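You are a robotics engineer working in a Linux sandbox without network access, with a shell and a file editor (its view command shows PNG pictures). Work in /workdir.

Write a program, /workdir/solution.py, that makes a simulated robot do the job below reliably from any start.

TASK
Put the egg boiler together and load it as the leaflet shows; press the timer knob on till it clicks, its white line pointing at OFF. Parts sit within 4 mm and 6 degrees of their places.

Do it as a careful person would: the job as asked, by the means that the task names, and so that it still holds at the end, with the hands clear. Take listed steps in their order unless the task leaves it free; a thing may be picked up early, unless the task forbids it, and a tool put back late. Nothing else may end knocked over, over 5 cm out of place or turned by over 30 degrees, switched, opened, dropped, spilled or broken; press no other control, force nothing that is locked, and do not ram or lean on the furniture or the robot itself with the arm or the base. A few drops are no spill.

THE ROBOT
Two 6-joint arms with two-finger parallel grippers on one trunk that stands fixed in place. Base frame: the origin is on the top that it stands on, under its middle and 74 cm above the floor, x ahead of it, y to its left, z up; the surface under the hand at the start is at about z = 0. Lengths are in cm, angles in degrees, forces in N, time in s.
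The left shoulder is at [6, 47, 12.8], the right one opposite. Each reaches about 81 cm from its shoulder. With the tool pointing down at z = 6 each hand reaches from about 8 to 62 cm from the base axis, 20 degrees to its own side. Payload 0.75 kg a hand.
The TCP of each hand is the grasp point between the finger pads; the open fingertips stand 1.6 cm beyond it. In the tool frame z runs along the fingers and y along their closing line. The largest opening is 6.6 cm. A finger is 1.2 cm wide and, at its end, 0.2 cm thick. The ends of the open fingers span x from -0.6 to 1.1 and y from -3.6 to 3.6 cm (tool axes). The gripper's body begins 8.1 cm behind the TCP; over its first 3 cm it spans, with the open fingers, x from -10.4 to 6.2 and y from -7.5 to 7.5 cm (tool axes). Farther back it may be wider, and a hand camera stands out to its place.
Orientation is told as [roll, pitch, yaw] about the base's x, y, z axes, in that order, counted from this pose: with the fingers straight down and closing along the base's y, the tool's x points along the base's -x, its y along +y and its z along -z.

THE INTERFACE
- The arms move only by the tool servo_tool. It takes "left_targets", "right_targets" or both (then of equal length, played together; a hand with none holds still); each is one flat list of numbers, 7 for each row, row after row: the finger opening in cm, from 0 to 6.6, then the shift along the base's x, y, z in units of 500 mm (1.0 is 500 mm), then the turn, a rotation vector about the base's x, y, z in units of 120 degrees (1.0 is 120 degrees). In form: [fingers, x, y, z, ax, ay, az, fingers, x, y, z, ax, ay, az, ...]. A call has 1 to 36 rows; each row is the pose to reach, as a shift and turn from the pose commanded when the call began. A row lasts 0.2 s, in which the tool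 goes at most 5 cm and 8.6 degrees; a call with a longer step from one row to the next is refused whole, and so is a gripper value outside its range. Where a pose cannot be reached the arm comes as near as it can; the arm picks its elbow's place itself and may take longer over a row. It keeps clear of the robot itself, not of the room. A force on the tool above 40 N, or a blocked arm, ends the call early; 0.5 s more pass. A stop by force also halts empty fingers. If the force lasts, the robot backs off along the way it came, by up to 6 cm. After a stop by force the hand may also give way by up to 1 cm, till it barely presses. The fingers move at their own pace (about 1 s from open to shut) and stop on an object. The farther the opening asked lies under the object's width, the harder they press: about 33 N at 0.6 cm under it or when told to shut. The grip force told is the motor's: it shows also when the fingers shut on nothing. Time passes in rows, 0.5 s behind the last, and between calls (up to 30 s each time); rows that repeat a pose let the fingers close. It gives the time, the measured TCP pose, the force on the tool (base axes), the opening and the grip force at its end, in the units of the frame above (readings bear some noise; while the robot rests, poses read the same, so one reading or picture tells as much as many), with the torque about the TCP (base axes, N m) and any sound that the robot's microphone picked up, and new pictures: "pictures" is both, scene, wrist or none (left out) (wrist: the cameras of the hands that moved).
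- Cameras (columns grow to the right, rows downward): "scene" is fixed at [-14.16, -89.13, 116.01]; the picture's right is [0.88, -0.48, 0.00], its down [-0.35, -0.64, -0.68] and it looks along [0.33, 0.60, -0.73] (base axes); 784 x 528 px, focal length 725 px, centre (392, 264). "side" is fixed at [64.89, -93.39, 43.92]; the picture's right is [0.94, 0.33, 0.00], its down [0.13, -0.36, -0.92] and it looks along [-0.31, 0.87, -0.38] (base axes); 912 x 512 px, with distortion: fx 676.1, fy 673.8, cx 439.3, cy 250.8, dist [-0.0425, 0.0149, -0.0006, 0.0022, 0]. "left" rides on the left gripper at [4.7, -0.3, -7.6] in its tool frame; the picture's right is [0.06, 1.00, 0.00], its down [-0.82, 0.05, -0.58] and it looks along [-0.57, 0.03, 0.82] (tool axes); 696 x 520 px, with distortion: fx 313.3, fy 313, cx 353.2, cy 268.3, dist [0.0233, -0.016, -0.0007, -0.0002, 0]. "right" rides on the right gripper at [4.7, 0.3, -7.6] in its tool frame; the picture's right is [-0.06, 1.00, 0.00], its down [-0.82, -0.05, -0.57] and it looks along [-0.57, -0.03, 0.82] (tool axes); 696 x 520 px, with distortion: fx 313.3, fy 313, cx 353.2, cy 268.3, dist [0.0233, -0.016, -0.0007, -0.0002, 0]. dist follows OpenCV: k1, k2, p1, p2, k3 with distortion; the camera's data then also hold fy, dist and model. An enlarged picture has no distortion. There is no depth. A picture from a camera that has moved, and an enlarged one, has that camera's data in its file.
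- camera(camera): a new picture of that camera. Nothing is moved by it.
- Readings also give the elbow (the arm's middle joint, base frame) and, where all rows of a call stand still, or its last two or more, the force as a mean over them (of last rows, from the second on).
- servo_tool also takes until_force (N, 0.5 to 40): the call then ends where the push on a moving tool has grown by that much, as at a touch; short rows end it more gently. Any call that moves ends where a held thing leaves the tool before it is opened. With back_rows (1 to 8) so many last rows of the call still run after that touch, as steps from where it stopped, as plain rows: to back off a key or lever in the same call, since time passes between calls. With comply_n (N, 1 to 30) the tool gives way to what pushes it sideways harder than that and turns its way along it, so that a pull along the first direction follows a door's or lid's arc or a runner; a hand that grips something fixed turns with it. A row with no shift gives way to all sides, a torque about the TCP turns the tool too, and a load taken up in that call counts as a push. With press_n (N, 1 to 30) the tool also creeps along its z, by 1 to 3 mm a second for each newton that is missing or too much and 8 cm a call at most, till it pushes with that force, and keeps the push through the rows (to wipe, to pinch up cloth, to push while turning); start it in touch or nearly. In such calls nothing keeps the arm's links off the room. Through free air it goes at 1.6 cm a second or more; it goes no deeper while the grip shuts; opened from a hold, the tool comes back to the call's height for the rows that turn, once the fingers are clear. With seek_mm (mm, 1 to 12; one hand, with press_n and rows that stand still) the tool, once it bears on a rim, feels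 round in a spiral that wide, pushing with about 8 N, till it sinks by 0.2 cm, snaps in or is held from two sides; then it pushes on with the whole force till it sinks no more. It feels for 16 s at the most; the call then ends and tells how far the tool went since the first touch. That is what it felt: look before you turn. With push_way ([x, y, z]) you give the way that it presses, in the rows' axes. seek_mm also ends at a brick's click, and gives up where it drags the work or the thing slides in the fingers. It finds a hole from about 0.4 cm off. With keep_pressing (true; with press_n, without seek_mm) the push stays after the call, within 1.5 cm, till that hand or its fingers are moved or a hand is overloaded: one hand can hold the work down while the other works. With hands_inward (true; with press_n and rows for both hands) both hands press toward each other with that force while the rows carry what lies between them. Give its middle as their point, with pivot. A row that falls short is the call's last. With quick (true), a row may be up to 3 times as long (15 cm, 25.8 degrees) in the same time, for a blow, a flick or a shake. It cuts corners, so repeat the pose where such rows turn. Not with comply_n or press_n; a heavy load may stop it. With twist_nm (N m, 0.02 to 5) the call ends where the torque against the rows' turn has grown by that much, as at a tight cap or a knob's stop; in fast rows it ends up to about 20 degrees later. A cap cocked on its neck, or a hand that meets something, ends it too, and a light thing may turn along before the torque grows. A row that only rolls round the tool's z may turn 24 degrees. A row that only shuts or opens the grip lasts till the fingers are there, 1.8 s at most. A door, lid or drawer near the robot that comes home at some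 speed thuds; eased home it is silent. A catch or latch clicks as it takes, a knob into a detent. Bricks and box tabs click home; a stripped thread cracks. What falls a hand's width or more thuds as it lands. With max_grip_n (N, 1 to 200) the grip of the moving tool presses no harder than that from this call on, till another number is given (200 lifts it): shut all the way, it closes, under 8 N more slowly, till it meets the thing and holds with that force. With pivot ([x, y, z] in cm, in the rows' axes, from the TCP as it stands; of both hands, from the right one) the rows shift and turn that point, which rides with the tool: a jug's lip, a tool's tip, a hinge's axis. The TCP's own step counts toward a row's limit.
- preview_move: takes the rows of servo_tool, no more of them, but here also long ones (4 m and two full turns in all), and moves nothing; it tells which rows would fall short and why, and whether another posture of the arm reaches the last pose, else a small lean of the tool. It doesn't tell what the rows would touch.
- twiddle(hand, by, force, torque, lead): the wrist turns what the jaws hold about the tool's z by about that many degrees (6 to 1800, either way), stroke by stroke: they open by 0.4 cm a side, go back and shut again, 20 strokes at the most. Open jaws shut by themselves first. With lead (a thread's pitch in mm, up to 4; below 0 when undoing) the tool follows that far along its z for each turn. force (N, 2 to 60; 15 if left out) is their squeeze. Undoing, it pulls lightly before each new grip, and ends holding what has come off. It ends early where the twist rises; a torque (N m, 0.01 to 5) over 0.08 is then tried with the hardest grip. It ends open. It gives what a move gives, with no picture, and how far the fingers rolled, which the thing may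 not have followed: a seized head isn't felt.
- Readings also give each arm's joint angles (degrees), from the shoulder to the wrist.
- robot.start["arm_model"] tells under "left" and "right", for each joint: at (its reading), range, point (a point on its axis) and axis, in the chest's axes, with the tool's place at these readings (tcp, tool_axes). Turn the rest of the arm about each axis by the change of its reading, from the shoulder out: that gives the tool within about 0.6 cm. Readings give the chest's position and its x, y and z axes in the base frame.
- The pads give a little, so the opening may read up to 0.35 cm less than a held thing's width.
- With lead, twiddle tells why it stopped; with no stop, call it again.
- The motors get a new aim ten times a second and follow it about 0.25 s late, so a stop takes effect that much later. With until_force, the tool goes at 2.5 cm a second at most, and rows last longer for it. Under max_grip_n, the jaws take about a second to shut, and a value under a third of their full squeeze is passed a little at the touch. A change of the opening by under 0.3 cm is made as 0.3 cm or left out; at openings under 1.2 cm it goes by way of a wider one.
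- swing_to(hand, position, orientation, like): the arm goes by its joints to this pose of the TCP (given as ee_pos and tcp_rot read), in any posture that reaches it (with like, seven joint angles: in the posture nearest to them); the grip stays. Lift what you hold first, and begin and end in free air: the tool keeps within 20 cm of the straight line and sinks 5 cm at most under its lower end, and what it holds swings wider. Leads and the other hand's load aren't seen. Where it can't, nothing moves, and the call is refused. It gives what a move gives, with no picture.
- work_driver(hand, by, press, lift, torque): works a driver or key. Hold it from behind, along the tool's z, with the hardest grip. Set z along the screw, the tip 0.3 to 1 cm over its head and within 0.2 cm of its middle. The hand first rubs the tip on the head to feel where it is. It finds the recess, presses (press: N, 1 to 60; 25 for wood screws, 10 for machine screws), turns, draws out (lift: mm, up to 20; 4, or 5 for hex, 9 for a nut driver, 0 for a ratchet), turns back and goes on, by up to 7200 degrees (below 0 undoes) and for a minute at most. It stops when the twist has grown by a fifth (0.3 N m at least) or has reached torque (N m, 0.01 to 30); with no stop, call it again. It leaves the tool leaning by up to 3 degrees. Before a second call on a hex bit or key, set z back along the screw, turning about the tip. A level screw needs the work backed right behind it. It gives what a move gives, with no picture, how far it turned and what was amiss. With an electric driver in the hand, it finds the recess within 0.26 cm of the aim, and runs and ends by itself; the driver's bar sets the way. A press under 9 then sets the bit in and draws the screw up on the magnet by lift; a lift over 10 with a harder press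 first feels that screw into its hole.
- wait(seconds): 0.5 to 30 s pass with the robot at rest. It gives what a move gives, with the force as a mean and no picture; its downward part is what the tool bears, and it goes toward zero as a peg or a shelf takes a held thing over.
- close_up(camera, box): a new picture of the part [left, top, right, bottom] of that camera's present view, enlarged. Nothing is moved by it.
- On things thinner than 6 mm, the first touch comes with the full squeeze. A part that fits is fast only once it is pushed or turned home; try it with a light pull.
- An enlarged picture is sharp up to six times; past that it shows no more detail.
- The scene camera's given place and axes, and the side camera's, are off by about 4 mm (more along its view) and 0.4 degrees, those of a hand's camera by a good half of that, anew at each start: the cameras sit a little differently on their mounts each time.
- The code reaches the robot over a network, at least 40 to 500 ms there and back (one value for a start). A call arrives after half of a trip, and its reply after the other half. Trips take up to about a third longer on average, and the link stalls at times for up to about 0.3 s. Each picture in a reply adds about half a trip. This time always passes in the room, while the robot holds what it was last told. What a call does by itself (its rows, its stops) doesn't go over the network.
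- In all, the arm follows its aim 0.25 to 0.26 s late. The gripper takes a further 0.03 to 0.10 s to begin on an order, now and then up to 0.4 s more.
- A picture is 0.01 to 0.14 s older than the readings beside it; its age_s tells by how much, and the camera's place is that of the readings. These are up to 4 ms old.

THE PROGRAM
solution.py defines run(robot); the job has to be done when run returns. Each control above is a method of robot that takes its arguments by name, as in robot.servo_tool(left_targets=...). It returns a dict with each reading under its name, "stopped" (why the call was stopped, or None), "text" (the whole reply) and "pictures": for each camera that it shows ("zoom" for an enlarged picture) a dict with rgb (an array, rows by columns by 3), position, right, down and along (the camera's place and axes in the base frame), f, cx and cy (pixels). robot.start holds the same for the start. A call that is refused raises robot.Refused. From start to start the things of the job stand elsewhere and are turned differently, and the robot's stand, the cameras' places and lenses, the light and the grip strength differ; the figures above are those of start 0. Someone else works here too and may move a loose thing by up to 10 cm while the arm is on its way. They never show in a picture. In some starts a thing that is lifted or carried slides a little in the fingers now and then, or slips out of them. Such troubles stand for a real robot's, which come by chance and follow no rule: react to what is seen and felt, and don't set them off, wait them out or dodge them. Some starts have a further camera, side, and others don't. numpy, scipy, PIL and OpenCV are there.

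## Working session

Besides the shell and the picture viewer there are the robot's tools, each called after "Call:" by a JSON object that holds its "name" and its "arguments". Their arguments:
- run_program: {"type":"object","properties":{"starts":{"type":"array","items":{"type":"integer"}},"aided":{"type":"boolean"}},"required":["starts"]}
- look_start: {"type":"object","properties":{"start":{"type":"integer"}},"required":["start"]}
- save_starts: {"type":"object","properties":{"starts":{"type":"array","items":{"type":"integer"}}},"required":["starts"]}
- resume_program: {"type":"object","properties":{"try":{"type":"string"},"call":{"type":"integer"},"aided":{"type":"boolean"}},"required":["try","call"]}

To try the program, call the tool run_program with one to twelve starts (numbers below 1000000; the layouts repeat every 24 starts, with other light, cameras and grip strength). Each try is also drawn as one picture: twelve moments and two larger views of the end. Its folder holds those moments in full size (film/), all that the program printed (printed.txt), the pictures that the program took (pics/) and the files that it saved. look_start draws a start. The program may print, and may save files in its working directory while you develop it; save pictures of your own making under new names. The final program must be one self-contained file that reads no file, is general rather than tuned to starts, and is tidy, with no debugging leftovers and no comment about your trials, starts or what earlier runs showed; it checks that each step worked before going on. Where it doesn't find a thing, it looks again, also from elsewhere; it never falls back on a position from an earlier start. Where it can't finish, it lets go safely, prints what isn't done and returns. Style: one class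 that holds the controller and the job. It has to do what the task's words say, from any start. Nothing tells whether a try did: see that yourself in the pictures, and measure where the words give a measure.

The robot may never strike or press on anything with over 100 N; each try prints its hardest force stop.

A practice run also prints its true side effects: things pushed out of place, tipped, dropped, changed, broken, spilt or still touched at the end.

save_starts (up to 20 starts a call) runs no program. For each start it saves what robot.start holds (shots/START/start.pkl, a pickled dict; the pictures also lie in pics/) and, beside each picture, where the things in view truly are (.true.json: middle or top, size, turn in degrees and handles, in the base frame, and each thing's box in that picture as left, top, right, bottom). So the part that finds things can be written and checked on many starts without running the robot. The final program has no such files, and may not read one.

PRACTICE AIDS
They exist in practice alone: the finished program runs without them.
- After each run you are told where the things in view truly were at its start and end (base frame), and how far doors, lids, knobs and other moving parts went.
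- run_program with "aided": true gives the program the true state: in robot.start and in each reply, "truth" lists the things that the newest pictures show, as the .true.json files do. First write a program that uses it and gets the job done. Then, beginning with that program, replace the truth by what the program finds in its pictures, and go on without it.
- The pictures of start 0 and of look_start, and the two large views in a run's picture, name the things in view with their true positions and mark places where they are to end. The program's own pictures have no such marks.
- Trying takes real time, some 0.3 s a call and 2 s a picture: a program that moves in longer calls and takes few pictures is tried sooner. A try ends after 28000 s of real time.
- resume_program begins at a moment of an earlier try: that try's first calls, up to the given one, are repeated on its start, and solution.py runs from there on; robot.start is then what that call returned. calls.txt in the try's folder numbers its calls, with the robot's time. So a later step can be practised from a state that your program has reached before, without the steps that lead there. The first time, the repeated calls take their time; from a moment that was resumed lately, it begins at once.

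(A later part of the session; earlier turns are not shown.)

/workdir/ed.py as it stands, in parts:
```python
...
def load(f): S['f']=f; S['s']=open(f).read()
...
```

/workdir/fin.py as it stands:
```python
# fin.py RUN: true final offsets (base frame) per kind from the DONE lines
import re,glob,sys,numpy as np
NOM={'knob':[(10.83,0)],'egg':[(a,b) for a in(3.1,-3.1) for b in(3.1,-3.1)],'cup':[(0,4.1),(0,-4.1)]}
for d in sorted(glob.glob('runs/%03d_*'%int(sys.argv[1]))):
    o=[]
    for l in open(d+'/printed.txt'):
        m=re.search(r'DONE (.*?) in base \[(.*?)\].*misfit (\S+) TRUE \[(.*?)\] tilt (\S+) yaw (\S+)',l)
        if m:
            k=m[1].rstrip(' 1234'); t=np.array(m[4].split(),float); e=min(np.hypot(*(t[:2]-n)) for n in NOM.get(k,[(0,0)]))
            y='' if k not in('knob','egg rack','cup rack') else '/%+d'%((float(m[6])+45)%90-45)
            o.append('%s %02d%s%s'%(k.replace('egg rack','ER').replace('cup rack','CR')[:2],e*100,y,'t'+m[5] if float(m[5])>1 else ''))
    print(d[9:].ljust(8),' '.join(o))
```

Call:
{"name": "run_program", "arguments": {"starts": [120,121,122,123,124,125,126,127,128,129,130,131], "aided": true}}

```text
start 120: the program ran to its end; ended at 802 s after 491 calls; force stops 0; side effects: none; picture: runs/033_start120/film.png
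truly, at the start (base frame, cm): egg boiler base middle [37.0, 0.0, 3.9], turned -90.0 degrees; water dish middle [26.2, -39.7, 1.6], turned 11.0 degrees; red egg rack middle [29.3, 19.5, 3.4], turned -90.0 degrees; white egg middle [19.2, 47.0, 2.1], turned -174.0 degrees; white egg middle [31.9, 40.4, 4.3], turned -90.0 degrees; white egg middle [17.3, 30.6, 2.2], turned 89.0 degrees; white egg middle [31.9, 33.6, 4.3], turned -90.0 degrees; steam ring middle [50.9, 42.9, 4.0], turned -137.0 degrees; white cup rack middle [27.5, -19.5, 3.1], turned -90.0 degrees; poaching cup middle [43.5, 21.0, 2.2], turned -90.0 degrees; poaching cup middle [45.2, 13.2, 2.2], turned 102.0 degrees; boiler lid middle [50.6, -36.0, 5.0], turned 55.0 degrees; timer knob middle [40.7, -12.2, 1.7], turned -37.0 degrees; green drying board middle [37.5, 28.0, 1.2], turned -90.0 degrees; green drying board middle [35.7, -27.6, 0.4], turned -90.0 degrees; egg boiler leaflet middle [66.6, -1.5, 13.3], turned -90.0 degrees
truly, at the end (base frame, cm): egg boiler base middle [37.0, 0.0, 3.9], turned -90.0 degrees; water dish middle [39.4, -0.1, 4.8], turned 90.0 degrees; red egg rack middle [39.6, 0.1, 9.6], turned -90.0 degrees; white egg middle [36.5, -3.0, 9.1], turned 90.0 degrees; white egg middle [36.5, 3.2, 9.2], turned -129.0 degrees; white egg middle [42.7, -3.0, 9.2], turned 171.0 degrees; white egg middle [42.7, 3.2, 9.2], turned -129.0 degrees; steam ring middle [39.6, 0.0, 10.4], turned -166.0 degrees; white cup rack middle [39.6, 0.0, 15.3], turned -91.0 degrees; poaching cup middle [39.7, 4.2, 13.6], turned -99.0 degrees; poaching cup middle [39.6, -4.0, 13.6], turned 82.0 degrees; boiler lid middle [39.6, -0.2, 17.2], turned 86.0 degrees; timer knob middle [28.7, 0.0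, 3.9], turned -90.0 degrees; red napkin middle [30.8, -57.1, 2.1], its own corners [[31.3, -55.2, 0.1], [40.4, -59.5, 0.2], [37.2, -49.0, 0.1], [20.7, -53.4, 0.1]], 33% lying open; green drying board middle [35.7, -27.6, 0.4], turned -90.0 degrees; green drying board middle [37.5, 28.0, 1.2], turned -90.0 degrees
 0.51 TRUE [-0.1  0.2 17.2] tilt 0 yaw 176.0
[490 z210] travel left [25.99 43.01 27.81] q [-12. -18.  96.   1. 101.   2.] miss [ 0.36 -0.05 -0.77] 4.3s cpu 0.0
[491 z210] travel right [ 25.99 -42.99  27.81] q [ 12. -18.  96.  -3. 102.   4.] miss [ 0.35  0.05 -0.83] 3.4s cpu 0.0
The egg boiler is put together and loaded.
offsets {'left': array([ 0.55, -0.22,  0.18, -0.7 ,  0.02, -1.47]), 'right': array([-0.88, -0.26,  0.02,  2.52, -0.43, -4.02])}
real 1735 s {'servo_tool': 817, 'close_up': 324}

start 121: the program ran to its end; ended at 736 s after 471 calls; force stops 0; side effects: none; picture: runs/033_start121/film.png
truly, at the start (base frame, cm): egg boiler base middle [37.0, 0.0, 3.9], turned -90.0 degrees; water dish middle [27.8, -35.3, 1.6], turned 160.0 degrees; red egg rack middle [30.6, 19.9, 3.4], turned -94.0 degrees; white egg middle [18.9, 42.4, 2.9], turned -30.0 degrees; white egg middle [31.9, 40.4, 4.3], turned -90.0 degrees; white egg middle [17.6, 16.5, 2.9], turned -104.0 degrees; white egg middle [31.9, 33.6, 4.3], turned -90.0 degrees; steam ring middle [51.5, 41.7, 4.0], turned -95.0 degrees; white cup rack middle [29.3, -19.8, 3.1], turned -90.0 degrees; poaching cup middle [43.5, 21.0, 2.2], turned -90.0 degrees; poaching cup middle [50.0, 15.5, 2.2], turned -90.0 degrees; boiler lid middle [51.2, -31.7, 5.0], turned 97.0 degrees; timer knob middle [51.3, 3.4, 0.9], turned 2.0 degrees; green drying board middle [37.5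, 28.0, 1.2], turned -90.0 degrees; red napkin middle [30.8, -57.2, 2.1], its own corners [[31.3, -55.2, 0.1], [40.4, -59.6, 0.2], [37.1, -49.0, 0.1], [20.7, -53.4, 0.1]], 33% lying open; green drying board middle [37.5, -28.0, 0.4], turned -90.0 degrees
truly, at the end (base frame, cm): egg boiler base middle [37.0, 0.0, 3.9], turned -90.0 degrees; water dish middle [39.6, 0.0, 4.8], turned -120.0 degrees; red egg rack middle [39.4, -0.1, 9.6], turned -91.0 degrees; white egg middle [36.4, 3.1, 9.2], turned 141.0 degrees; white egg middle [42.6, 3.0, 9.2], turned -170.0 degrees; white egg middle [42.5, -3.2, 9.1], turned -121.0 degrees; white egg middle [36.3, -3.1, 9.1], turned 119.0 degrees; steam ring middle [39.5, 0.0, 10.4], turned -124.0 degrees; white cup rack middle [39.6, 0.1, 15.3], turned -91.0 degrees; poaching cup middle [39.6, 4.1, 13.6], turned -119.0 degrees; poaching cup middle [39.5, -4.0, 13.6], turned -131.0 degrees; boiler lid middle [39.6, -0.1, 17.2], turned 126.0 degrees; timer knob middle [28.7, 0.0, 3.9], turned -92.0 degrees; red napkin middle [30.8, -57.2, 2.1], its own corners [[31.3, -55.2, 0.1], [40.4, -59.6, 0.2], [37.1, -49.0, 0.1], [20.7, -53.4, 0.1]], 33% lying open; green drying board middle [37.5, 28.0, 1.2], turned -90.0 degrees; green drying board middle [37.5, -28.0, 0.4], turned -90.0 degrees
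0.38 TRUE [-0.1  0.1 17.2] tilt 0 yaw -144.0
[470 z191] travel left [25.98 43.   27.8 ] q [-11. -19.  95.  -2. 100.   2.] miss [ 0.18 -0.01 -0.88] 4.1s cpu 0.0
[471 z191] travel right [ 25.98 -43.    27.8 ] q [ 12. -19.  96.  -2. 102.  -1.] miss [ 0.43  0.14 -1.05] 3.4s cpu 0.0
The egg boiler is put together and loaded.
offsets {'left': array([-0.03, -0.06,  0.27,  1.8 ,  0.45, -1.07]), 'right': array([-0.16,  0.16, -0.86,  1.66, -0.21,  1.26])}
real 1482 s {'servo_tool': 754, 'close_up': 272}

start 122: the program ran to its end; ended at 815 s after 450 calls; force stops 0; side effects: none; picture: runs/033_start122/film.png
truly, at the start (base frame, cm): egg boiler base middle [38.2, -0.1, 3.9], turned -86.0 degrees; water dish middle [25.1, -37.8, 1.6], turned -94.0 degrees; red egg rack middle [29.3, 19.5, 3.4], turned -90.0 degrees; white egg middle [16.5, 28.8, 2.2], turned 78.0 degrees; white egg middle [31.9, 40.4, 4.3], turned -90.0 degrees; white egg middle [17.8, 22.6, 2.9], turned -64.0 degrees; white egg middle [31.9, 33.6, 4.3], turned -90.0 degrees; steam ring middle [52.6, 35.2, 4.2], turned -91.0 degrees; white cup rack middle [28.3, -19.8, 3.1], turned -94.0 degrees; poaching cup middle [43.5, 21.0, 2.2], turned -90.0 degrees; poaching cup middle [50.0, 15.5, 2.2], turned -90.0 degrees; boiler lid middle [49.8, -37.5, 5.0], turned 176.0 degrees; timer knob middle [39.0, -21.9, 1.7], turned -44.0 degrees; green drying board middle [37.5, 28.0, 1.2], turned -90.0 degrees; green drying board middle [35.8, -28.6, 0.4], turned -94.0 degrees; egg boiler leaflet middle [67.5, 0.6, 13.3], turned -91.0 degrees
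truly, at the end (base frame, cm): egg boiler base middle [38.2, -0.1, 3.9], turned -86.0 degrees; water dish middle [40.7, 0.0, 4.8], turned -121.0 degrees; red egg rack middle [40.8, 0.2, 9.6], turned -87.0 degrees; white egg middle [44.0, -2.7, 9.1], turned 153.0 degrees; white egg middle [37.5, 3.1, 9.2], turned -158.0 degrees; white egg middle [37.8, -3.1, 9.2], turned -146.0 degrees; white egg middle [43.7, 3.5, 9.2], turned -107.0 degrees; steam ring middle [40.8, 0.1, 10.4], turned -168.0 degrees; white cup rack middle [40.8, 0.2, 15.3], turned -87.0 degrees; poaching cup middle [40.6, 4.3, 13.6], turned -139.0 degrees; poaching cup middle [41.1, -3.9, 13.6], turned -118.0 degrees; boiler lid middle [40.8, 0.1, 17.2], turned -160.0 degrees; timer knob middle [30.0, -0.7, 3.9], turned -87.0 degrees; red napkin middle [30.8, -57.1, 2.1], its own corners [[31.3, -55.2, 0.1], [40.4, -59.5, 0.2], [37.2, -49.0, 0.1], [20.7, -53.4, 0.1]], 33% lying open; green drying board middle [35.8, -28.6, 0.4], turned -94.0 degrees; green drying board middle [37.5, 28.0, 1.2], turned -90.0 degrees
fit 0.28 TRUE [-0.11 -0.02 17.2 ] tilt 0 yaw -74.0
[449 z189] travel left [26.  43.  27.8] q [-12. -18.  96.   3.  99.   2.] miss [ 0.24 -0.14 -0.39] 5.0s cpu 0.0
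[450 z189] travel right [ 26.  -43.   27.8] q [ 12. -18.  96.  -2.  99.   0.] miss [ 0.26  0.3  -0.57] 3.8s cpu 0.0
The egg boiler is put together and loaded.
offsets {'left': array([ 1.17, -0.36,  0.28, -2.78,  1.46, -1.07]), 'right': array([-0.97, -0.1 , -0.22,  2.11,  1.78, -0.78])}
real 1737 s {'servo_tool': 829, 'close_up': 327}

start 123: the program ran to its end; ended at 694 s after 459 calls; force stops 0; side effects: none; picture: runs/033_start123/film.png
truly, at the start (base frame, cm): egg boiler base middle [37.0, 0.0, 3.9], turned -90.0 degrees; water dish middle [25.4, -40.3, 1.6], turned 2.0 degrees; red egg rack middle [28.5, 19.3, 3.4], turned -92.0 degrees; white egg middle [16.8, 35.2, 2.2], turned -90.0 degrees; white egg middle [31.8, 40.1, 4.3], turned -92.0 degrees; white egg middle [24.8, 33.5, 4.3], turned -92.0 degrees; white egg middle [31.6, 33.3, 4.3], turned -92.0 degrees; steam ring middle [48.9, 39.0, 4.1], turned 15.0 degrees; white cup rack middle [27.5, -20.4, 3.1], turned -88.0 degrees; poaching cup middle [42.8, 20.3, 2.2], turned -92.0 degrees; poaching cup middle [49.1, 14.6, 2.2], turned -92.0 degrees; boiler lid middle [43.8, -35.5, 5.0], turned -88.0 degrees; timer knob middle [39.1, -17.7, 1.7], turned 68.0 degrees; green drying board middle [37.0, 27.5, 1.2], turned -92.0 degrees; green drying board middle [36.0, -28.3, 0.4], turned -88.0 degrees; egg boiler leaflet middle [66.5, 5.2, 13.3], turned -90.0 degrees
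truly, at the end (base frame, cm): egg boiler base middle [36.9, -0.1, 3.9], turned -89.0 degrees; water dish middle [39.5, 0.0, 4.8], turned 95.0 degrees; red egg rack middle [39.3, -0.1, 9.6], turned -90.0 degrees; white egg middle [42.4, -3.2, 9.1], turned 180.0 degrees; white egg middle [36.2, 3.0, 9.2], turned -131.0 degrees; white egg middle [42.4, 3.0, 9.2], turned -162.0 degrees; white egg middle [36.2, -3.2, 9.2], turned 113.0 degrees; steam ring middle [39.4, 0.0, 10.4], turned -13.0 degrees; white cup rack middle [39.4, 0.1, 15.3], turned -89.0 degrees; poaching cup middle [39.3, 4.2, 13.6], turned -112.0 degrees; poaching cup middle [39.4, -4.0, 13.6], turned -125.0 degrees; boiler lid middle [39.3, -0.1, 17.2], turned -63.0 degrees; timer knob middle [28.7, -0.1, 3.9], turned -88.0 degrees; red napkin middle [30.8, -57.2, 2.1], its own corners [[31.3, -55.2, 0.1], [40.4, -59.6, 0.2], [37.1, -49.0, 0.1], [20.7, -53.4, 0.1]], 33% lying open; green drying board middle [36.0, -28.3, 0.4], turned -88.0 degrees; green drying board middle [37.0, 27.5, 1.2], turned -92.0 degrees
.54 TRUE [ 0.1   0.04 17.2 ] tilt 0 yaw 26.0
[458 z184] travel left [25.99 42.99 27.8 ] q [-13. -18.  96.   1.  99.   1.] miss [ 0.18  0.18 -0.5 ] 4.1s cpu 0.0
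[459 z184] travel right [ 25.99 -43.01  27.8 ] q [ 10. -19.  97.   3. 102.   2.] miss [ 0.13  0.03 -0.51] 3.4s cpu 0.0
The egg boiler is put together and loaded.
offsets {'left': array([ 0.84, -0.29,  0.08, -0.96,  1.32, -0.79]), 'right': array([ 1.45,  0.23, -0.63, -2.63, -0.91, -2.13])}
real 1653 s {'servo_tool': 706, 'close_up': 253}

start 124: the program ran to its end; ended at 796 s after 492 calls; force stops 0; side effects: none; picture: runs/033_start124/film.png
truly, at the start (base frame, cm): egg boiler base middle [35.1, -0.9, 3.9], turned -89.0 degrees; water dish middle [25.1, -38.0, 1.6], turned -13.0 degrees; red egg rack middle [28.9, 19.0, 3.4], turned -91.0 degrees; white egg middle [25.0, 40.0, 4.3], turned -91.0 degrees; white egg middle [31.8, 39.9, 4.3], turned -91.0 degrees; white egg middle [16.3, 33.8, 2.3], turned -22.0 degrees; white egg middle [31.7, 33.1, 4.3], turned -91.0 degrees; steam ring middle [50.4, 37.9, 4.1], turned -18.0 degrees; white cup rack middle [28.8, -19.8, 3.1], turned -89.0 degrees; poaching cup middle [43.1, 20.3, 2.2], turned -91.0 degrees; poaching cup middle [49.5, 14.7, 2.2], turned -91.0 degrees; boiler lid middle [52.5, -38.9, 4.8], turned -174.0 degrees; timer knob middle [52.3, -17.9, 1.7], turned -176.0 degrees; green drying board middle [37.2, 27.4, 1.2], turned -91.0 degrees; green drying board middle [37.0, -27.9, 0.4], turned -89.0 degrees; egg boiler leaflet middle [66.7, -4.5, 13.3], turned -88.0 degrees
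truly, at the end (base frame, cm): egg boiler base middle [35.1, -0.9, 3.9], turned -89.0 degrees; water dish middle [37.7, -0.8, 4.8], turned -3.0 degrees; red egg rack middle [37.6, -0.7, 9.6], turned -89.0 degrees; white egg middle [34.5, 2.3, 9.2], turned -110.0 degrees; white egg middle [40.7, 2.4, 9.2], turned -170.0 degrees; white egg middle [40.8, -3.8, 9.2], turned -110.0 degrees; white egg middle [34.6, -3.9, 9.2], turned 111.0 degrees; steam ring middle [37.7, -0.8, 10.4], turned -48.0 degrees; white cup rack middle [37.7, -0.8, 15.3], turned -89.0 degrees; poaching cup middle [37.6, 3.3, 13.6], turned -111.0 degrees; poaching cup middle [37.8, -4.8, 13.6], turned -121.0 degrees; boiler lid middle [37.6, -0.8, 17.2], turned -122.0 degrees; timer knob middle [26.9, -1.0, 3.9], turned -86.0 degrees; red napkin middle [30.8, -57.2, 2.1], its own corners [[31.3, -55.2, 0.1], [40.4, -59.6, 0.2], [37.1, -49.0, 0.1], [20.7, -53.4, 0.1]], 33% lying open; green drying board middle [37.2, 27.4, 1.2], turned -91.0 degrees; green drying board middle [37.0, -27.9, 0.4], turned -89.0 degrees
38 TRUE [-0.   -0.06 17.2 ] tilt 0 yaw -33.0
[491 z192] travel left [26.01 43.01 27.8 ] q [-10. -19.  97.  -5. 100.  -0.] miss [ 0.31  0.12 -0.47] 4.5s cpu 0.0
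[492 z192] travel right [ 26.01 -42.99  27.8 ] q [  9. -19.  96.   4. 101.  -2.] miss [ 0.31  0.21 -0.68] 3.5s cpu 0.0
The egg boiler is put together and loaded.
offsets {'left': array([-1.85,  0.5 , -0.36,  4.85,  0.53,  0.54]), 'right': array([ 1.61,  0.21,  0.24, -4.02, -0.4 ,  1.02])}
real 1772 s {'servo_tool': 807, 'close_up': 317}

start 125: the program ran to its end; ended at 804 s after 486 calls; force stops 0; side effects: none; picture: runs/033_start125/film.png
truly, at the start (base frame, cm): egg boiler base middle [36.4, 0.0, 3.9], turned -93.0 degrees; water dish middle [25.8, -38.4, 1.6], turned -88.0 degrees; red egg rack middle [29.3, 19.5, 3.4], turned -90.0 degrees; white egg middle [16.1, 37.2, 2.2], turned -89.0 degrees; white egg middle [31.9, 40.4, 4.3], turned -90.0 degrees; white egg middle [16.5, 29.7, 2.9], turned 33.0 degrees; white egg middle [31.9, 33.6, 4.3], turned -90.0 degrees; steam ring middle [50.4, 41.4, 4.0], turned -142.0 degrees; white cup rack middle [26.8, -20.1, 3.1], turned -88.0 degrees; poaching cup middle [43.5, 21.0, 2.2], turned -90.0 degrees; poaching cup middle [50.0, 15.5, 2.2], turned -90.0 degrees; boiler lid middle [50.5, -42.3, 4.7], turned 118.0 degrees; timer knob middle [37.6, -17.1, 1.7], turned -13.0 degrees; green drying board middle [37.5, 28.0, 1.2], turned -90.0 degrees; green drying board middle [35.4, -28.0, 0.4], turned -88.0 degrees; egg boiler leaflet middle [66.1, 4.6, 13.3], turned -92.0 degrees
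truly, at the end (base frame, cm): egg boiler base middle [36.3, 0.1, 3.9], turned -92.0 degrees; water dish middle [38.8, -0.1, 4.8], turned -101.0 degrees; red egg rack middle [38.9, -0.2, 9.6], turned -93.0 degrees; white egg middle [41.8, -3.4, 9.1], turned 57.0 degrees; white egg middle [35.9, 3.1, 9.2], turned -160.0 degrees; white egg middle [42.1, 2.8, 9.2], turned -2.0 degrees; white egg middle [35.6, -3.1, 9.2], turned -42.0 degrees; steam ring middle [38.8, -0.1, 10.4], turned 176.0 degrees; white cup rack middle [38.8, 0.1, 15.3], turned -93.0 degrees; poaching cup middle [39.0, 4.2, 13.6], turned -122.0 degrees; poaching cup middle [38.5, -4.0, 13.6], turned -111.0 degrees; boiler lid middle [38.8, -0.1, 17.2], turned 173.0 degrees; timer knob middle [28.0, 0.4, 3.9], turned -92.0 degrees; red napkin middle [30.8, -57.1, 2.1], its own corners [[31.3, -55.2, 0.1], [40.4, -59.5, 0.2], [37.2, -49.0, 0.1], [20.7, -53.4, 0.1]], 33% lying open; green drying board middle [35.4, -28.0, 0.4], turned -88.0 degrees; green drying board middle [37.5, 28.0, 1.2], turned -90.0 degrees
27 TRUE [-0.01  0.11 17.2 ] tilt 0 yaw -95.0
[485 z200] travel left [25.99 43.01 27.79] q [-10. -19.  96.  -4. 102.  -2.] miss [ 0.23  0.06 -0.75] 4.6s cpu 0.0
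[486 z200] travel right [ 25.99 -42.99  27.79] q [ 10. -19.  96.   1. 101.  -0.] miss [ 0.45  0.2  -0.68] 3.5s cpu 0.0
The egg boiler is put together and loaded.
offsets {'left': array([-1.56,  0.57, -0.28,  4.12, -0.78,  2.24]), 'right': array([ 0.51,  0.29, -0.47, -1.43, -0.  , -0.16])}
real 1718 s {'servo_tool': 844, 'close_up': 313}

start 126: the program ran to its end; ended at 734 s after 463 calls; force stops 1, the hardest at 47 N; side effects: none; picture: runs/033_start126/film.png
truly, at the start (base frame, cm): egg boiler base middle [39.2, 4.6, 3.9], turned -87.0 degrees; water dish middle [26.5, -32.4, 1.6], turned -90.0 degrees; red egg rack middle [29.3, 24.5, 3.4], turned -90.0 degrees; white egg middle [17.2, 34.3, 2.2], turned 55.0 degrees; white egg middle [31.9, 45.4, 4.3], turned -90.0 degrees; white egg middle [17.3, 24.5, 2.9], turned -172.0 degrees; white egg middle [31.9, 38.6, 4.3], turned -90.0 degrees; steam ring middle [52.2, 46.9, 3.9], turned -63.0 degrees; white cup rack middle [28.5, -14.3, 3.1], turned -90.0 degrees; poaching cup middle [41.9, 26.5, 2.2], turned 114.0 degrees; poaching cup middle [50.0, 20.5, 2.2], turned -90.0 degrees; boiler lid middle [52.2, -35.6, 4.8], turned 52.0 degrees; timer knob middle [47.0, -15.4, 1.7], turned 105.0 degrees; green drying board middle [37.5, 33.0, 1.2], turned -90.0 degrees; green drying board middle [36.6, -22.5, 0.4], turned -90.0 degrees; egg boiler leaflet middle [65.6, 10.4, 13.3], turned -91.0 degrees
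truly, at the end (base frame, cm): egg boiler base middle [39.3, 4.7, 3.9], turned -87.0 degrees; water dish middle [41.7, 4.8, 4.8], turned -9.0 degrees; red egg rack middle [41.9, 4.8, 9.6], turned -87.0 degrees; white egg middle [45.2, 1.9, 9.2], turned 111.0 degrees; white egg middle [38.6, 7.7, 9.2], turned -127.0 degrees; white egg middle [39.0, 1.5, 9.2], turned -115.0 degrees; white egg middle [44.8, 8.1, 9.2], turned -126.0 degrees; steam ring middle [41.8, 4.9, 10.4], turned -100.0 degrees; white cup rack middle [41.8, 4.9, 15.3], turned -87.0 degrees; poaching cup middle [41.7, 9.0, 13.6], turned 87.0 degrees; poaching cup middle [42.0, 0.8, 13.6], turned -121.0 degrees; boiler lid middle [41.9, 4.9, 17.2], turned 126.0 degrees; timer knob middle [31.0, 4.2, 3.9], turned -85.0 degrees; red napkin middle [30.8, -52.2, 2.1], its own corners [[31.3, -50.2, 0.1], [40.4, -54.6, 0.2], [37.1, -44.0, 0.1], [20.7, -48.4, 0.1]], 33% lying open; green drying board middle [37.5, 33.0, 1.2], turned -90.0 degrees; green drying board middle [36.6, -22.5, 0.4], turned -90.0 degrees
5 TRUE [-0.11 -0.06 17.2 ] tilt 0 yaw -147.0
[462 z183] travel left [26.   42.99 27.8 ] q [-12. -19.  96.   0. 101.   0.] miss [ 0.33  0.24 -0.91] 3.9s cpu 0.0
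[463 z183] travel right [ 26.   -43.01  27.8 ] q [ 11. -18.  96.   1. 100.   2.] miss [ 0.31  0.1  -0.71] 3.6s cpu 0.0
The egg boiler is put together and loaded.
offsets {'left': array([-0.21,  0.  , -0.19, -0.24, -0.2 , -0.56]), 'right': array([ 0.25, -0.18,  0.01, -1.6 ,  0.88, -1.88])}
real 1384 s {'servo_tool': 749, 'close_up': 258}

start 127: the program ran to its end; ended at 719 s after 448 calls; force stops 0; side effects: none; picture: runs/033_start127/film.png
truly, at the start (base frame, cm): egg boiler base middle [40.3, 5.0, 3.9], turned -87.0 degrees; water dish middle [27.4, -31.3, 1.6], turned 17.0 degrees; red egg rack middle [29.3, 24.5, 3.4], turned -90.0 degrees; white egg middle [25.1, 45.4, 4.3], turned -90.0 degrees; white egg middle [31.9, 45.4, 4.3], turned -90.0 degrees; white egg middle [25.1, 38.6, 4.3], turned -90.0 degrees; white egg middle [31.9, 38.6, 4.3], turned -90.0 degrees; steam ring middle [55.2, 41.6, 4.1], turned 35.0 degrees; white cup rack middle [27.1, -14.7, 3.1], turned -88.0 degrees; poaching cup middle [43.5, 26.0, 2.2], turned -90.0 degrees; poaching cup middle [50.4, 22.9, 2.2], turned 92.0 degrees; boiler lid middle [43.2, -30.0, 5.0], turned -88.0 degrees; timer knob middle [40.0, -9.5, 1.7], turned -63.0 degrees; red napkin middle [30.8, -52.2, 2.1], its own corners [[31.3, -50.2, 0.1], [40.4, -54.6, 0.2], [37.1, -44.0, 0.1], [20.7, -48.4, 0.1]], 33% lying open; green drying board middle [35.5, -22.7, 0.4], turned -88.0 degrees; green drying board middle [37.5, 33.0, 1.2], turned -90.0 degrees
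truly, at the end (base frame, cm): egg boiler base middle [40.3, 5.0, 3.9], turned -87.0 degrees; water dish middle [42.9, 5.1, 4.8], turned 70.0 degrees; red egg rack middle [42.9, 5.0, 9.6], turned -85.0 degrees; white egg middle [39.5, 7.8, 9.2], turned -138.0 degrees; white egg middle [45.7, 8.3, 9.2], turned 147.0 degrees; white egg middle [40.1, 1.6, 9.1], turned 125.0 degrees; white egg middle [46.2, 2.2, 9.1], turned -175.0 degrees; steam ring middle [42.9, 5.1, 10.4], turned 19.0 degrees; white cup rack middle [42.9, 5.1, 15.3], turned -87.0 degrees; poaching cup middle [42.8, 9.1, 13.6], turned -97.0 degrees; poaching cup middle [43.1, 1.0, 13.6], turned 55.0 degrees; boiler lid middle [43.0, 4.9, 17.2], turned -24.0 degrees; timer knob middle [32.1, 4.5, 3.9], turned -84.0 degrees; red napkin middle [30.8, -52.2, 2.1], its own corners [[31.3, -50.2, 0.1], [40.4, -54.6, 0.2], [37.1, -44.0, 0.1], [20.7, -48.4, 0.1]], 33% lying open; green drying board middle [37.5, 33.0, 1.2], turned -90.0 degrees; green drying board middle [35.5, -22.7, 0.4], turned -88.0 degrees
.59 TRUE [-0.19  0.24 17.2 ] tilt 0 yaw 63.0
[447 z187] travel left [26.01 43.   27.82] q [-10. -18.  96.  -2. 101.   0.] miss [ 0.24  0.04 -0.44] 4.2s cpu 0.0
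[448 z187] travel right [ 26.01 -43.    27.82] q [ 11. -19.  96.   1. 100.  -2.] miss [ 0.55  0.19 -0.87] 3.6s cpu 0.0
The egg boiler is put together and loaded.
offsets {'left': array([-0.98,  0.06, -0.05,  2.22,  0.2 , -0.49]), 'right': array([-0.17,  0.11, -0.48, -0.49,  2.21,  0.88])}
real 1526 s {'servo_tool': 813, 'close_up': 281}

start 128: the program ran to its end; ended at 779 s after 515 calls; force stops 0; side effects: none; picture: runs/033_start128/film.png
truly, at the start (base frame, cm): egg boiler base middle [39.7, -1.3, 3.9], turned -89.0 degrees; water dish middle [24.8, -37.5, 1.6], turned 67.0 degrees; red egg rack middle [29.3, 18.3, 3.4], turned -91.0 degrees; white egg middle [18.1, 38.8, 2.1], turned -88.0 degrees; white egg middle [32.1, 39.2, 4.3], turned -91.0 degrees; white egg middle [22.3, 29.7, 3.7], turned 23.0 degrees; white egg middle [32.0, 32.4, 4.3], turned -91.0 degrees; steam ring middle [50.3, 41.6, 4.0], turned -22.0 degrees; white cup rack middle [29.3, -19.8, 3.1], turned -90.0 degrees; poaching cup middle [43.5, 19.7, 2.2], turned -91.0 degrees; poaching cup middle [50.0, 14.1, 2.2], turned -91.0 degrees; boiler lid middle [45.0, -35.5, 5.0], turned -90.0 degrees; timer knob middle [49.2, -17.3, 1.7], turned 77.0 degrees; green drying board middle [37.6, 26.7, 1.2], turned -91.0 degrees; green drying board middle [37.5, -28.0, 0.4], turned -90.0 degrees; egg boiler leaflet middle [67.3, -1.0, 13.3], turned -89.0 degrees
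truly, at the end (base frame, cm): egg boiler base middle [39.6, -1.3, 3.9], turned -88.0 degrees; water dish middle [42.2, -1.3, 4.8], turned 47.0 degrees; red egg rack middle [42.1, -1.3, 9.6], turned -90.0 degrees; white egg middle [45.1, -4.4, 9.1], turned 180.0 degrees; white egg middle [39.0, 1.8, 9.1], turned -150.0 degrees; white egg middle [45.2, 1.8, 9.1], turned -30.0 degrees; white egg middle [38.9, -4.4, 9.1], turned 150.0 degrees; steam ring middle [42.2, -1.2, 10.4], turned -48.0 degrees; white cup rack middle [42.2, -1.3, 15.3], turned -87.0 degrees; poaching cup middle [41.9, 2.8, 13.6], turned -99.0 degrees; poaching cup middle [42.4, -5.4, 13.6], turned -99.0 degrees; boiler lid middle [42.3, -1.1, 17.2], turned -68.0 degrees; timer knob middle [31.4, -1.6, 3.9], turned -87.0 degrees; red napkin middle [30.8, -57.2, 2.1], its own corners [[31.3, -55.2, 0.1], [40.4, -59.6, 0.2], [37.1, -49.0, 0.1], [20.7, -53.4, 0.1]], 33% lying open; green drying board middle [37.5, -28.0, 0.4], turned -90.0 degrees; green drying board middle [37.6, 26.7, 1.2], turned -91.0 degrees
.55 TRUE [-0.21 -0.11 17.2 ] tilt 0 yaw 20.0
[514 z199] travel left [26.01 42.99 27.82] q [-12. -19.  96.   3. 102.  -1.] miss [ 0.4  -0.14 -0.6 ] 4.5s cpu 0.0
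[515 z199] travel right [ 26.01 -43.01  27.82] q [ 12. -18.  95.  -2. 102.  -0.] miss [ 0.2  -0.06 -0.81] 3.5s cpu 0.0
The egg boiler is put together and loaded.
offsets {'left': array([ 1.13, -0.16, -0.23, -2.71, -0.39,  1.07]), 'right': array([-0.76, -0.12,  0.16,  1.73, -1.13,  1.05])}
real 1823 s {'servo_tool': 883, 'close_up': 299}

start 129: the program ran to its end; ended at 1035 s after 512 calls; force stops 0; side effects: none; picture: runs/033_start129/film.png
truly, at the start (base frame, cm): egg boiler base middle [37.4, -5.0, 3.9], turned -93.0 degrees; water dish middle [25.4, -43.0, 1.6], turned -88.0 degrees; red egg rack middle [29.3, 14.5, 3.4], turned -90.0 degrees; white egg middle [16.7, 32.4, 2.9], turned 3.0 degrees; white egg middle [33.2, 43.8, 2.2], turned 172.0 degrees; white egg middle [25.1, 28.6, 4.3], turned -90.0 degrees; white egg middle [31.9, 28.6, 4.3], turned -90.0 degrees; steam ring middle [49.9, 29.8, 4.2], turned 3.0 degrees; white cup rack middle [26.6, -24.8, 3.1], turned -88.0 degrees; poaching cup middle [40.9, 10.5, 2.2], turned 91.0 degrees; poaching cup middle [50.0, 10.5, 2.2], turned -90.0 degrees; boiler lid middle [44.9, -37.9, 5.0], turned 173.0 degrees; timer knob middle [40.0, -22.2, 1.7], turned -4.0 degrees; green drying board middle [37.5, 23.0, 1.2], turned -90.0 degrees; green drying board middle [35.0, -32.7, 0.4], turned -88.0 degrees; egg boiler leaflet middle [66.9, -7.2, 13.3], turned -88.0 degrees
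truly, at the end (base frame, cm): egg boiler base middle [37.4, -5.0, 3.9], turned -94.0 degrees; water dish middle [39.8, -5.1, 4.8], turned -53.0 degrees; red egg rack middle [40.0, -5.0, 9.6], turned -4.0 degrees; white egg middle [37.1, -1.7, 9.2], turned -141.0 degrees; white egg middle [43.3, -2.1, 9.2], turned 72.0 degrees; white egg middle [36.7, -8.0, 9.2], turned 116.0 degrees; white egg middle [42.9, -8.4, 9.2], turned 116.0 degrees; steam ring middle [39.9, -5.1, 10.4], turned -52.0 degrees; white cup rack middle [39.9, -5.0, 15.3], turned -94.0 degrees; poaching cup middle [39.7, -9.1, 13.6], turned 96.0 degrees; poaching cup middle [40.2, -1.0, 13.6], turned -119.0 degrees; boiler lid middle [39.9, -5.2, 17.2], turned -152.0 degrees; timer knob middle [29.1, -4.4, 3.9], turned -93.0 degrees; green drying board middle [35.0, -32.7, 0.4], turned -88.0 degrees; red napkin middle [30.8, -62.2, 2.1], its own corners [[31.3, -60.2, 0.1], [40.4, -64.6, 0.2], [37.1, -54.0, 0.1], [20.7, -58.4, 0.1]], 33% lying open; green drying board middle [37.5, 23.0, 1.2], turned -90.0 degrees
35 TRUE [-0.01  0.03 17.2 ] tilt 0 yaw -58.0
[511 z206] travel left [25.99 42.99 27.8 ] q [-11. -19.  97.  -3. 103.  -2.] miss [ 0.38  0.4  -0.4 ] 6.0s cpu 0.0
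[512 z206] travel right [ 25.99 -43.01  27.8 ] q [ 11. -19.  96.   1. 101.  -1.] miss [ 0.39  0.15 -0.54] 3.6s cpu 0.0
The egg boiler is put together and loaded.
offsets {'left': array([-1.48,  0.39, -0.68,  3.  , -2.37,  1.91]), 'right': array([-0.13,  0.21, -0.33, -0.85, -0.22,  0.59])}
real 1732 s {'servo_tool': 959, 'close_up': 424}

start 130: the program ran to its end; ended at 811 s after 479 calls; force stops 0; side effects: none; picture: runs/033_start130/film.png
truly, at the start (base frame, cm): egg boiler base middle [38.9, -1.9, 3.9], turned -91.0 degrees; water dish middle [26.5, -38.5, 1.6], turned -90.0 degrees; red egg rack middle [29.1, 19.6, 3.4], turned -91.0 degrees; white egg middle [18.8, 44.6, 2.0], turned -110.0 degrees; white egg middle [34.2, 48.4, 2.2], turned -154.0 degrees; white egg middle [25.1, 33.7, 4.3], turned -91.0 degrees; white egg middle [31.9, 33.6, 4.3], turned -91.0 degrees; steam ring middle [50.9, 43.7, 3.9], turned 77.0 degrees; white cup rack middle [28.4, -20.3, 3.1], turned -90.0 degrees; poaching cup middle [43.3, 20.9, 2.2], turned -91.0 degrees; poaching cup middle [49.8, 15.3, 2.2], turned -91.0 degrees; boiler lid middle [53.6, -34.9, 5.0], turned 100.0 degrees; timer knob middle [39.9, -15.5, 1.7], turned -107.0 degrees; red napkin middle [30.8, -57.2, 2.1], its own corners [[31.3, -55.2, 0.1], [40.4, -59.6, 0.2], [37.1, -49.0, 0.1], [20.7, -53.4, 0.1]], 33% lying open; green drying board middle [37.4, 28.0, 1.2], turned -91.0 degrees; green drying board middle [36.6, -28.5, 0.4], turned -90.0 degrees
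truly, at the end (base frame, cm): egg boiler base middle [38.9, -1.9, 3.9], turned -91.0 degrees; red egg rack middle [41.3, -1.8, 9.6], turned -91.0 degrees; white egg middle [38.2, -4.9, 9.1], turned 59.0 degrees; white egg middle [44.4, -5.0, 9.2], turned 134.0 degrees; white egg middle [38.3, 1.3, 9.2], turned -111.0 degrees; white egg middle [44.5, 1.2, 9.2], turned 18.0 degrees; steam ring middle [41.4, -2.0, 10.4], turned 41.0 degrees; white cup rack middle [41.3, -2.0, 15.3], turned -92.0 degrees; poaching cup middle [41.4, 2.2, 13.6], turned -112.0 degrees; poaching cup middle [41.2, -6.0, 13.6], turned -100.0 degrees; boiler lid middle [41.5, -2.0, 17.2], turned 140.0 degrees; timer knob middle [30.6, -1.8, 3.9], turned -92.0 degrees; red napkin middle [30.8, -57.2, 2.1], its own corners [[31.3, -55.2, 0.1], [40.4, -59.6, 0.2], [37.1, -49.0, 0.1], [20.7, -53.4, 0.1]], 33% lying open; green drying board middle [37.4, 28.0, 1.2], turned -91.0 degrees; green drying board middle [36.6, -28.5, 0.4], turned -90.0 degrees
6 TRUE [-0.1   0.05 17.2 ] tilt 0 yaw -129.0
[478 z186] travel left [25.99 42.98 27.78] q [-13. -19.  96.   1. 101.  -1.] miss [ 0.56  0.16 -0.75] 4.7s cpu 0.0
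[479 z186] travel right [ 25.99 -43.02  27.78] q [ 12. -20.  96.  -3. 102.   2.] miss [ 0.62  0.15 -0.71] 3.5s cpu 0.0
The egg boiler is put together and loaded.
offsets {'left': array([ 1.08,  0.2 , -0.2 , -1.33,  0.86,  1.06]), 'right': array([-0.85,  0.09, -0.05,  3.03, -1.18, -1.76])}
real 1681 s {'servo_tool': 782, 'close_up': 314}

start 131: the program ran to its end; ended at 735 s after 441 calls; force stops 0; side effects: none; picture: runs/033_start131/film.png
truly, at the start (base frame, cm): egg boiler base middle [37.0, 0.0, 3.9], turned -90.0 degrees; water dish middle [29.2, -34.6, 1.6], turned 110.0 degrees; red egg rack middle [29.2, 19.6, 3.4], turned -89.0 degrees; white egg middle [24.6, 40.4, 4.3], turned -89.0 degrees; white egg middle [32.1, 50.0, 2.2], turned 4.0 degrees; white egg middle [18.6, 32.3, 2.9], turned -134.0 degrees; white egg middle [31.5, 33.7, 4.3], turned -89.0 degrees; steam ring middle [51.5, 39.9, 4.0], turned -102.0 degrees; white cup rack middle [26.8, -17.8, 3.1], turned 5.0 degrees; poaching cup middle [43.3, 21.4, 2.2], turned -89.0 degrees; poaching cup middle [46.2, 13.9, 2.2], turned -95.0 degrees; boiler lid middle [52.4, -41.5, 4.8], turned -31.0 degrees; timer knob middle [49.4, -21.7, 1.7], turned 111.0 degrees; green drying board middle [37.2, 28.2, 1.2], turned -89.0 degrees; green drying board middle [37.5, -28.0, 0.4], turned -90.0 degrees; egg boiler leaflet middle [66.3, 1.8, 13.3], turned -88.0 degrees
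truly, at the end (base frame, cm): egg boiler base middle [37.0, 0.0, 3.9], turned -90.0 degrees; water dish middle [39.6, 0.0, 4.8], turned -170.0 degrees; red egg rack middle [39.6, 0.0, 9.6], turned -90.0 degrees; white egg middle [36.5, 3.1, 9.2], turned -120.0 degrees; white egg middle [42.7, -3.1, 9.2], turned 164.0 degrees; white egg middle [42.7, 3.1, 9.2], turned 168.0 degrees; white egg middle [36.5, -3.1, 9.1], turned -60.0 degrees; steam ring middle [39.4, -0.1, 10.4], turned -133.0 degrees; white cup rack middle [39.5, -0.1, 15.3], turned 90.0 degrees; poaching cup middle [39.5, 4.0, 13.6], turned -122.0 degrees; poaching cup middle [39.5, -4.1, 13.6], turned -127.0 degrees; boiler lid middle [39.6, -0.1, 17.2], turned 13.0 degrees; timer knob middle [28.7, 0.0, 3.9], turned -90.0 degrees; red napkin middle [30.8, -57.2, 2.1], its own corners [[31.3, -55.2, 0.1], [40.4, -59.6, 0.2], [37.1, -49.0, 0.1], [20.7, -53.4, 0.1]], 33% lying open; green drying board middle [37.2, 28.2, 1.2], turned -89.0 degrees; green drying board middle [37.5, -28.0, 0.4], turned -90.0 degrees
 0.31 TRUE [-0.1  0.1 17.2] tilt 0 yaw 103.0
[440 z181] travel left [26.   43.   27.79] q [-12. -18.  96.   4. 101.  -1.] miss [ 0.24 -0.05 -0.49] 4.4s cpu 0.0
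[441 z181] travel right [ 26.   -43.    27.79] q [ 13. -18.  96.  -2. 101.   0.] miss [ 0.42 -0.1  -0.63] 3.5s cpu 0.0
The egg boiler is put together and loaded.
offsets {'left': array([ 1.43, -0.06,  0.15, -3.69, -0.48,  1.43]), 'right': array([-1.04, -0.48, -0.08,  2.43, -0.13, -0.21])}
real 1410 s {'servo_tool': 726, 'close_up': 281}
```

```bash
cd /workdir; python3 fin.py 33; for d in runs/033_*; do grep -H -E "Trying again|Stopping|Error" $d/printed.txt | sed 's/runs\///; s/\/printed.txt//' | cut -c1-150; done; grep -B14 -A8 "passed its limit" runs/033_start126/printed.txt | cut -c1-220 | head -40
```

```text
start120 kn 02/+0 di 14 ER 20/+0 eg 14 eg 14 eg 14 eg 14 ri 10 CR 10/+0 cu 22 cu 14 li 22
start121 kn 02/-2 di 10 ER 10/+0 eg 10 eg 10 eg 14 eg 00 ri 00 CR 10/+0 cu 10 cu 09 li 14
start122 kn 11/-1 di 07 ER 11/+0 eg 17 eg 14t3 eg 18 eg 10 ri 12 CR 11/+0 cu 23 cu 17 li 11
start123 kn 14/+1 di 11 ER 25/-1 eg 15t2 eg 05 eg 11 eg 18 ri 06 CR 11/+0 cu 16 cu 16 li 10
start124 kn 13/+3 di 11 ER 20/-1 eg 12 eg 11 eg 11 eg 12 ri 11 CR 20/+0 cu 27 cu 09 li 06
start125 kn 13/+0 di 12 ER 17/+0 eg 12t3 eg 15t2 eg 21 eg 22t2 ri 15 CR 23/+0 cu 10 cu 10 li 11
start126 kn 06/+2 di 10 ER 07/+0 eg 15 eg 07 eg 09 eg 14 ri 13 CR 17/+0 cu 06 cu 07 li 12
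start127 kn 13/+3 di 10 ER 10/+0 eg 14 eg 09 eg 26 eg 35 ri 12 CR 17/+0 cu 22 cu 19 li 30
start128 kn 12/+1 di 13 ER 20/-1 eg 21t2 eg 11t2 eg 22 eg 28 ri 10 CR 12/+0 cu 10 cu 10 li 23
start129 kn 02/+1 di 12 ER 20/+0 ER 07/+0 eg 12t2 eg 15t2 eg 21 eg 18 ri 07 CR 12/+0 cu 16 cu 12 li 03
start130 kn 06/-1 di 06 ER 04/-1 eg 11t2 eg 10 eg 10 eg 20 ri 06 CR 11/-1 cu 05 cu 05 li 11
start131 kn 02/+0 di 10 ER 14/+0 eg 10 eg 10 eg 10 eg 10t3 ri 10 CR 10/+0 cu 00 cu 00 li 14
033_start126:Trying again: the right arm was stopped: stopped in row 6 (right hand): the held thing left the tool; the commanded pose is now the measu
033_start126:Trying again: the right arm was stopped: stopped in row 6 (right hand): the held thing left the tool; the commanded pose is now the measu
[119 z53] track right53 base True [0.83] err [ 0.09 -0.3  -0.02] tilt 0.1/0 yaw -0.7
[119 z53] track right53 knob True [0.89] err [-0.03 -0.18  0.05] tilt 1.3/0 yaw -0.8
[119 z53]   placed: knob in base [10.94  0.03  3.07] turn [-1.04 -0.74  1.9 ] misfit 0.38 TRUE [10.81  0.06  3.9 ] tilt 0 yaw 2.0
[119 z53] MOVE dish
[119 z53] ROUTE dish right z [ 0.21  0.11 -0.97] y [-0.34  0.94  0.03]  [ 25.38 -32.04   1.53]
[120 z53] travel right [ 25.86 -36.94   8.67] q [ 27. -18. 135.   2.  48.   9.] miss [-0.08 -0.2  -0.49] 8.8s cpu 0.0
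[121 z54] track right54 dish True [0.84] err [-0.22 -0.17  0.  ] tilt 0.3/0
[122 z54] glide (0.25,) [2.28 0.15] left [ 0.07 -0.06 -0.2 ] [0.03 0.4  0.17] F [-0.2, -0.9, 3.2]
[123 z55] track right55 dish True [0.86] err [-0.23 -0.16  0.02] tilt 0.2/0
[125 z55] glide () [1.69 0.16 0.07] left [ 0.01 -0.05  0.06] [ 0.08  0.21 -0.45] F [1.3, 2.0, 3.9]
[126 z55] fingers (0, 200) 0.26 33.4
[127 z55] FOLLOW False ['stopped in row 6 (right hand): the held thing left the tool; the commanded pose is now the measured one']
Trying again: the right arm was stopped: stopped in row 6 (right hand): the held thing left the tool; the commanded pose is now the measured one.
[127 z55] RECOVER dish
[128 z55] FOLLOW False ['stopped in row 8 (right hand): the force on the tool passed its limit at 47 N (the readings are from after the stop); the commanded pose is now the measured one']
[129 z55] fingers (1.3,) 1.3 0.1
[130 z55] glide (1, 2) [2.55 0.21] left [ 0.14  0.15 -0.06] [ 0.15  0.07 -0.65] F [0.8, -1.3, -4.7]
[130 z55] LOCATE dish
[131 z55] travel right [ 23.56 -33.59  29.41] q [ 37. -10.  89.   1. 107.   1.] miss [0.13 0.19 0.24] 2.8s cpu 0.0
[132 z56] find right56 dish True [0.85, 0.37, 0.28, 0.29, 0.69, 0.61, 0.84, 0.42] err [-0.25 -0.23  0.25] tilt 1.3/0
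[133 z57] find right57 dish True [0.85] err [-0.19 -0.21 -0.04] tilt 2.4/0
[134 z57] travel right [37.83 -1.51 20.16] q [55. 43. 39.  2. 83.  2.] miss [ 0.02 -0.13  0.25] 4.5s cpu 0.0
[135 z58] track left 58 base True [0.84] err [ 0.09 -0.3  -0.02] tilt 0.1/0 yaw -0.7
```

```bash
cd /workdir && cat > /tmp/q.py <<'E'
import sys,pickle,glob,re
for d in sorted(glob.glob('runs/03[0-3]_*')):
    L=open(d+'/printed.txt').read().split('\n'); on=False; o=[]
    for l in L:
        if 'MOVE' in l: on='MOVE dish' in l
        m=re.search(r'fingers \(0, 200\) (\S+)',l)
        if on and m: o.append(m[1])
    print(','.join(o),end=' ')
d=pickle.load(open('runs/033_start126/rec.pkl','rb'))
print([(i,r.get('right_gripper_width')) for i,(k,kw,r) in enumerate(d['calls'][124:130],125)])
E
python3 /tmp/q.py; echo; grep -E "INSTALL|MOVE|DONE|ROUTE|placed: egg rack" runs/033_start129/printed.txt | cut -c1-190 | sed -n 8,40p
```

```text
0.23 0.23 0.25 0.27 0.28 0.29 0.25 0.24 0.27 0.23 0.28 0.28 0.27 0.26 0.27    0.27,0.27 0.27  0.25,0.29 0.28 0.23 0.27 0.26 0.28 0.29   0.25  0.27 0.28 0.29 0.27 0.25 0.23 0.26,0.26,0.29 0.25 0.3 0.28 0.24 0.25 [(125, 1.29), (126, 0.26), (127, 0.0), (128, 0.0), (129, 1.3), (130, 1.3)]

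[122 z58] DONE dish in base [ 0.11 -0.01  3.99] turn [-0.1  -0.08] misfit 0.26 TRUE [ 0.1  -0.07  4.8 ] tilt 0 yaw 41.0
[122 z58] INSTALL egg rack call 122 clock 266.4
[122 z58] MOVE egg rack
[122 z58] ROUTE egg rack left z [ 0.27 -0.32 -0.91] y [0.77 0.64 0.  ]  [29.92 14.79  3.39]
[146 z69]   placed: egg rack in base [-0.04 -0.15  7.03] turn [  0.27   0.38 179.8 ] misfit 0.39 TRUE [-0.09 -0.18  9.6 ] tilt 0 yaw 0.0
[146 z69] DONE egg rack in base [-0.04 -0.15  7.03] turn [  0.27   0.38 179.8 ] misfit 0.39 TRUE [-0.09 -0.18  9.6 ] tilt 0 yaw 0.0
[146 z69] INSTALL egg call 146 clock 308.9
[146 z69] MOVE egg 3
[146 z69] ROUTE egg 3 left z [-0.04 -0.59 -0.81] y [-1.    0.07  0.  ]  [34.11 44.1   2.38]
[178 z80] MOVE egg 2
[178 z80] ROUTE egg 2 left z [-0.24  0.62 -0.74] y [0.93 0.36 0.  ]  [32.73 28.81  4.37]
[214 z91] INSTALL egg rack call 214 clock 450.5
[214 z91] MOVE egg rack
[214 z91] ROUTE egg rack right z [ 0.23 -0.03 -0.97] y [0.14 0.99 0.  ]  [40.35 -5.07  9.61]
[217 z92]   placed: egg rack in base [0.21 0.03 7.05] turn [  0.06   0.54 175.81]
[219 z93]   placed: egg rack in base [0.21 0.04 7.07] turn [  0.06   0.51 175.86]
[263 z114]   placed: egg rack in base [-0.02 -0.03  7.03] turn [  0.16   0.26 -89.97] misfit 0.13 TRUE [-0.   -0.07  9.6 ] tilt 0 yaw 90.0
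[263 z114] DONE egg rack in base [-0.02 -0.03  7.03] turn [  0.16   0.26 -89.97] misfit 0.13 TRUE [-0.   -0.07  9.6 ] tilt 0 yaw 90.0
[263 z114] MOVE egg 2
[263 z114] ROUTE egg 2 right z [-0.  0. -1.] y [-0.92 -0.4  -0.  ]  [43.22 -8.57  9.21]
[294 z125] MOVE egg 1
[294 z125] ROUTE egg 1 left z [-0.41  0.42 -0.81] y [0.72 0.7  0.  ]  [25.85 28.84  4.31]
[328 z136] MOVE egg 4
[328 z136] ROUTE egg 4 left z [ 0.03  0.21 -0.98] y [-0.99  0.15  0.  ]  [17.56 32.7   2.92]
[367 z151] DONE egg 1 in base [3.06 3.06 9.19] turn [0.29 1.79] misfit 0.30 TRUE [2.99 3.04 9.2 ] tilt 2 yaw -150.0
[367 z151] DONE egg 2 in base [-3.2   3.07  9.19] turn [0.9  2.09] misfit 0.38 TRUE [-3.22  3.01  9.2 ] tilt 2 yaw -150.0
[367 z151] DONE egg 3 in base [-3.19 -3.22  9.27] turn [0.93 0.27] misfit 0.16 TRUE [-3.18 -3.3   9.2 ] tilt 0 yaw 166.0
[367 z151] DONE egg 4 in base [ 3.07 -3.23  9.28] turn [0.43 0.05] misfit 0.15 TRUE [ 3.03 -3.27  9.2 ] tilt 1 yaw -47.0
[367 z151] INSTALL ring call 367 clock 767.8
[367 z151] MOVE ring
[367 z151] ROUTE ring left z [ 0.38 -0.22 -0.9 ] y [0.5  0.87 0.  ]  [50.77 29.72  4.23]
[395 z162] DONE ring in base [ 0.03 -0.05  7.  ] turn [-0.14  0.08] misfit 0.12 TRUE [-0.   -0.07 10.4 ] tilt 0 yaw 42.0
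[395 z162] INSTALL cup rack call 395 clock 816.9
```

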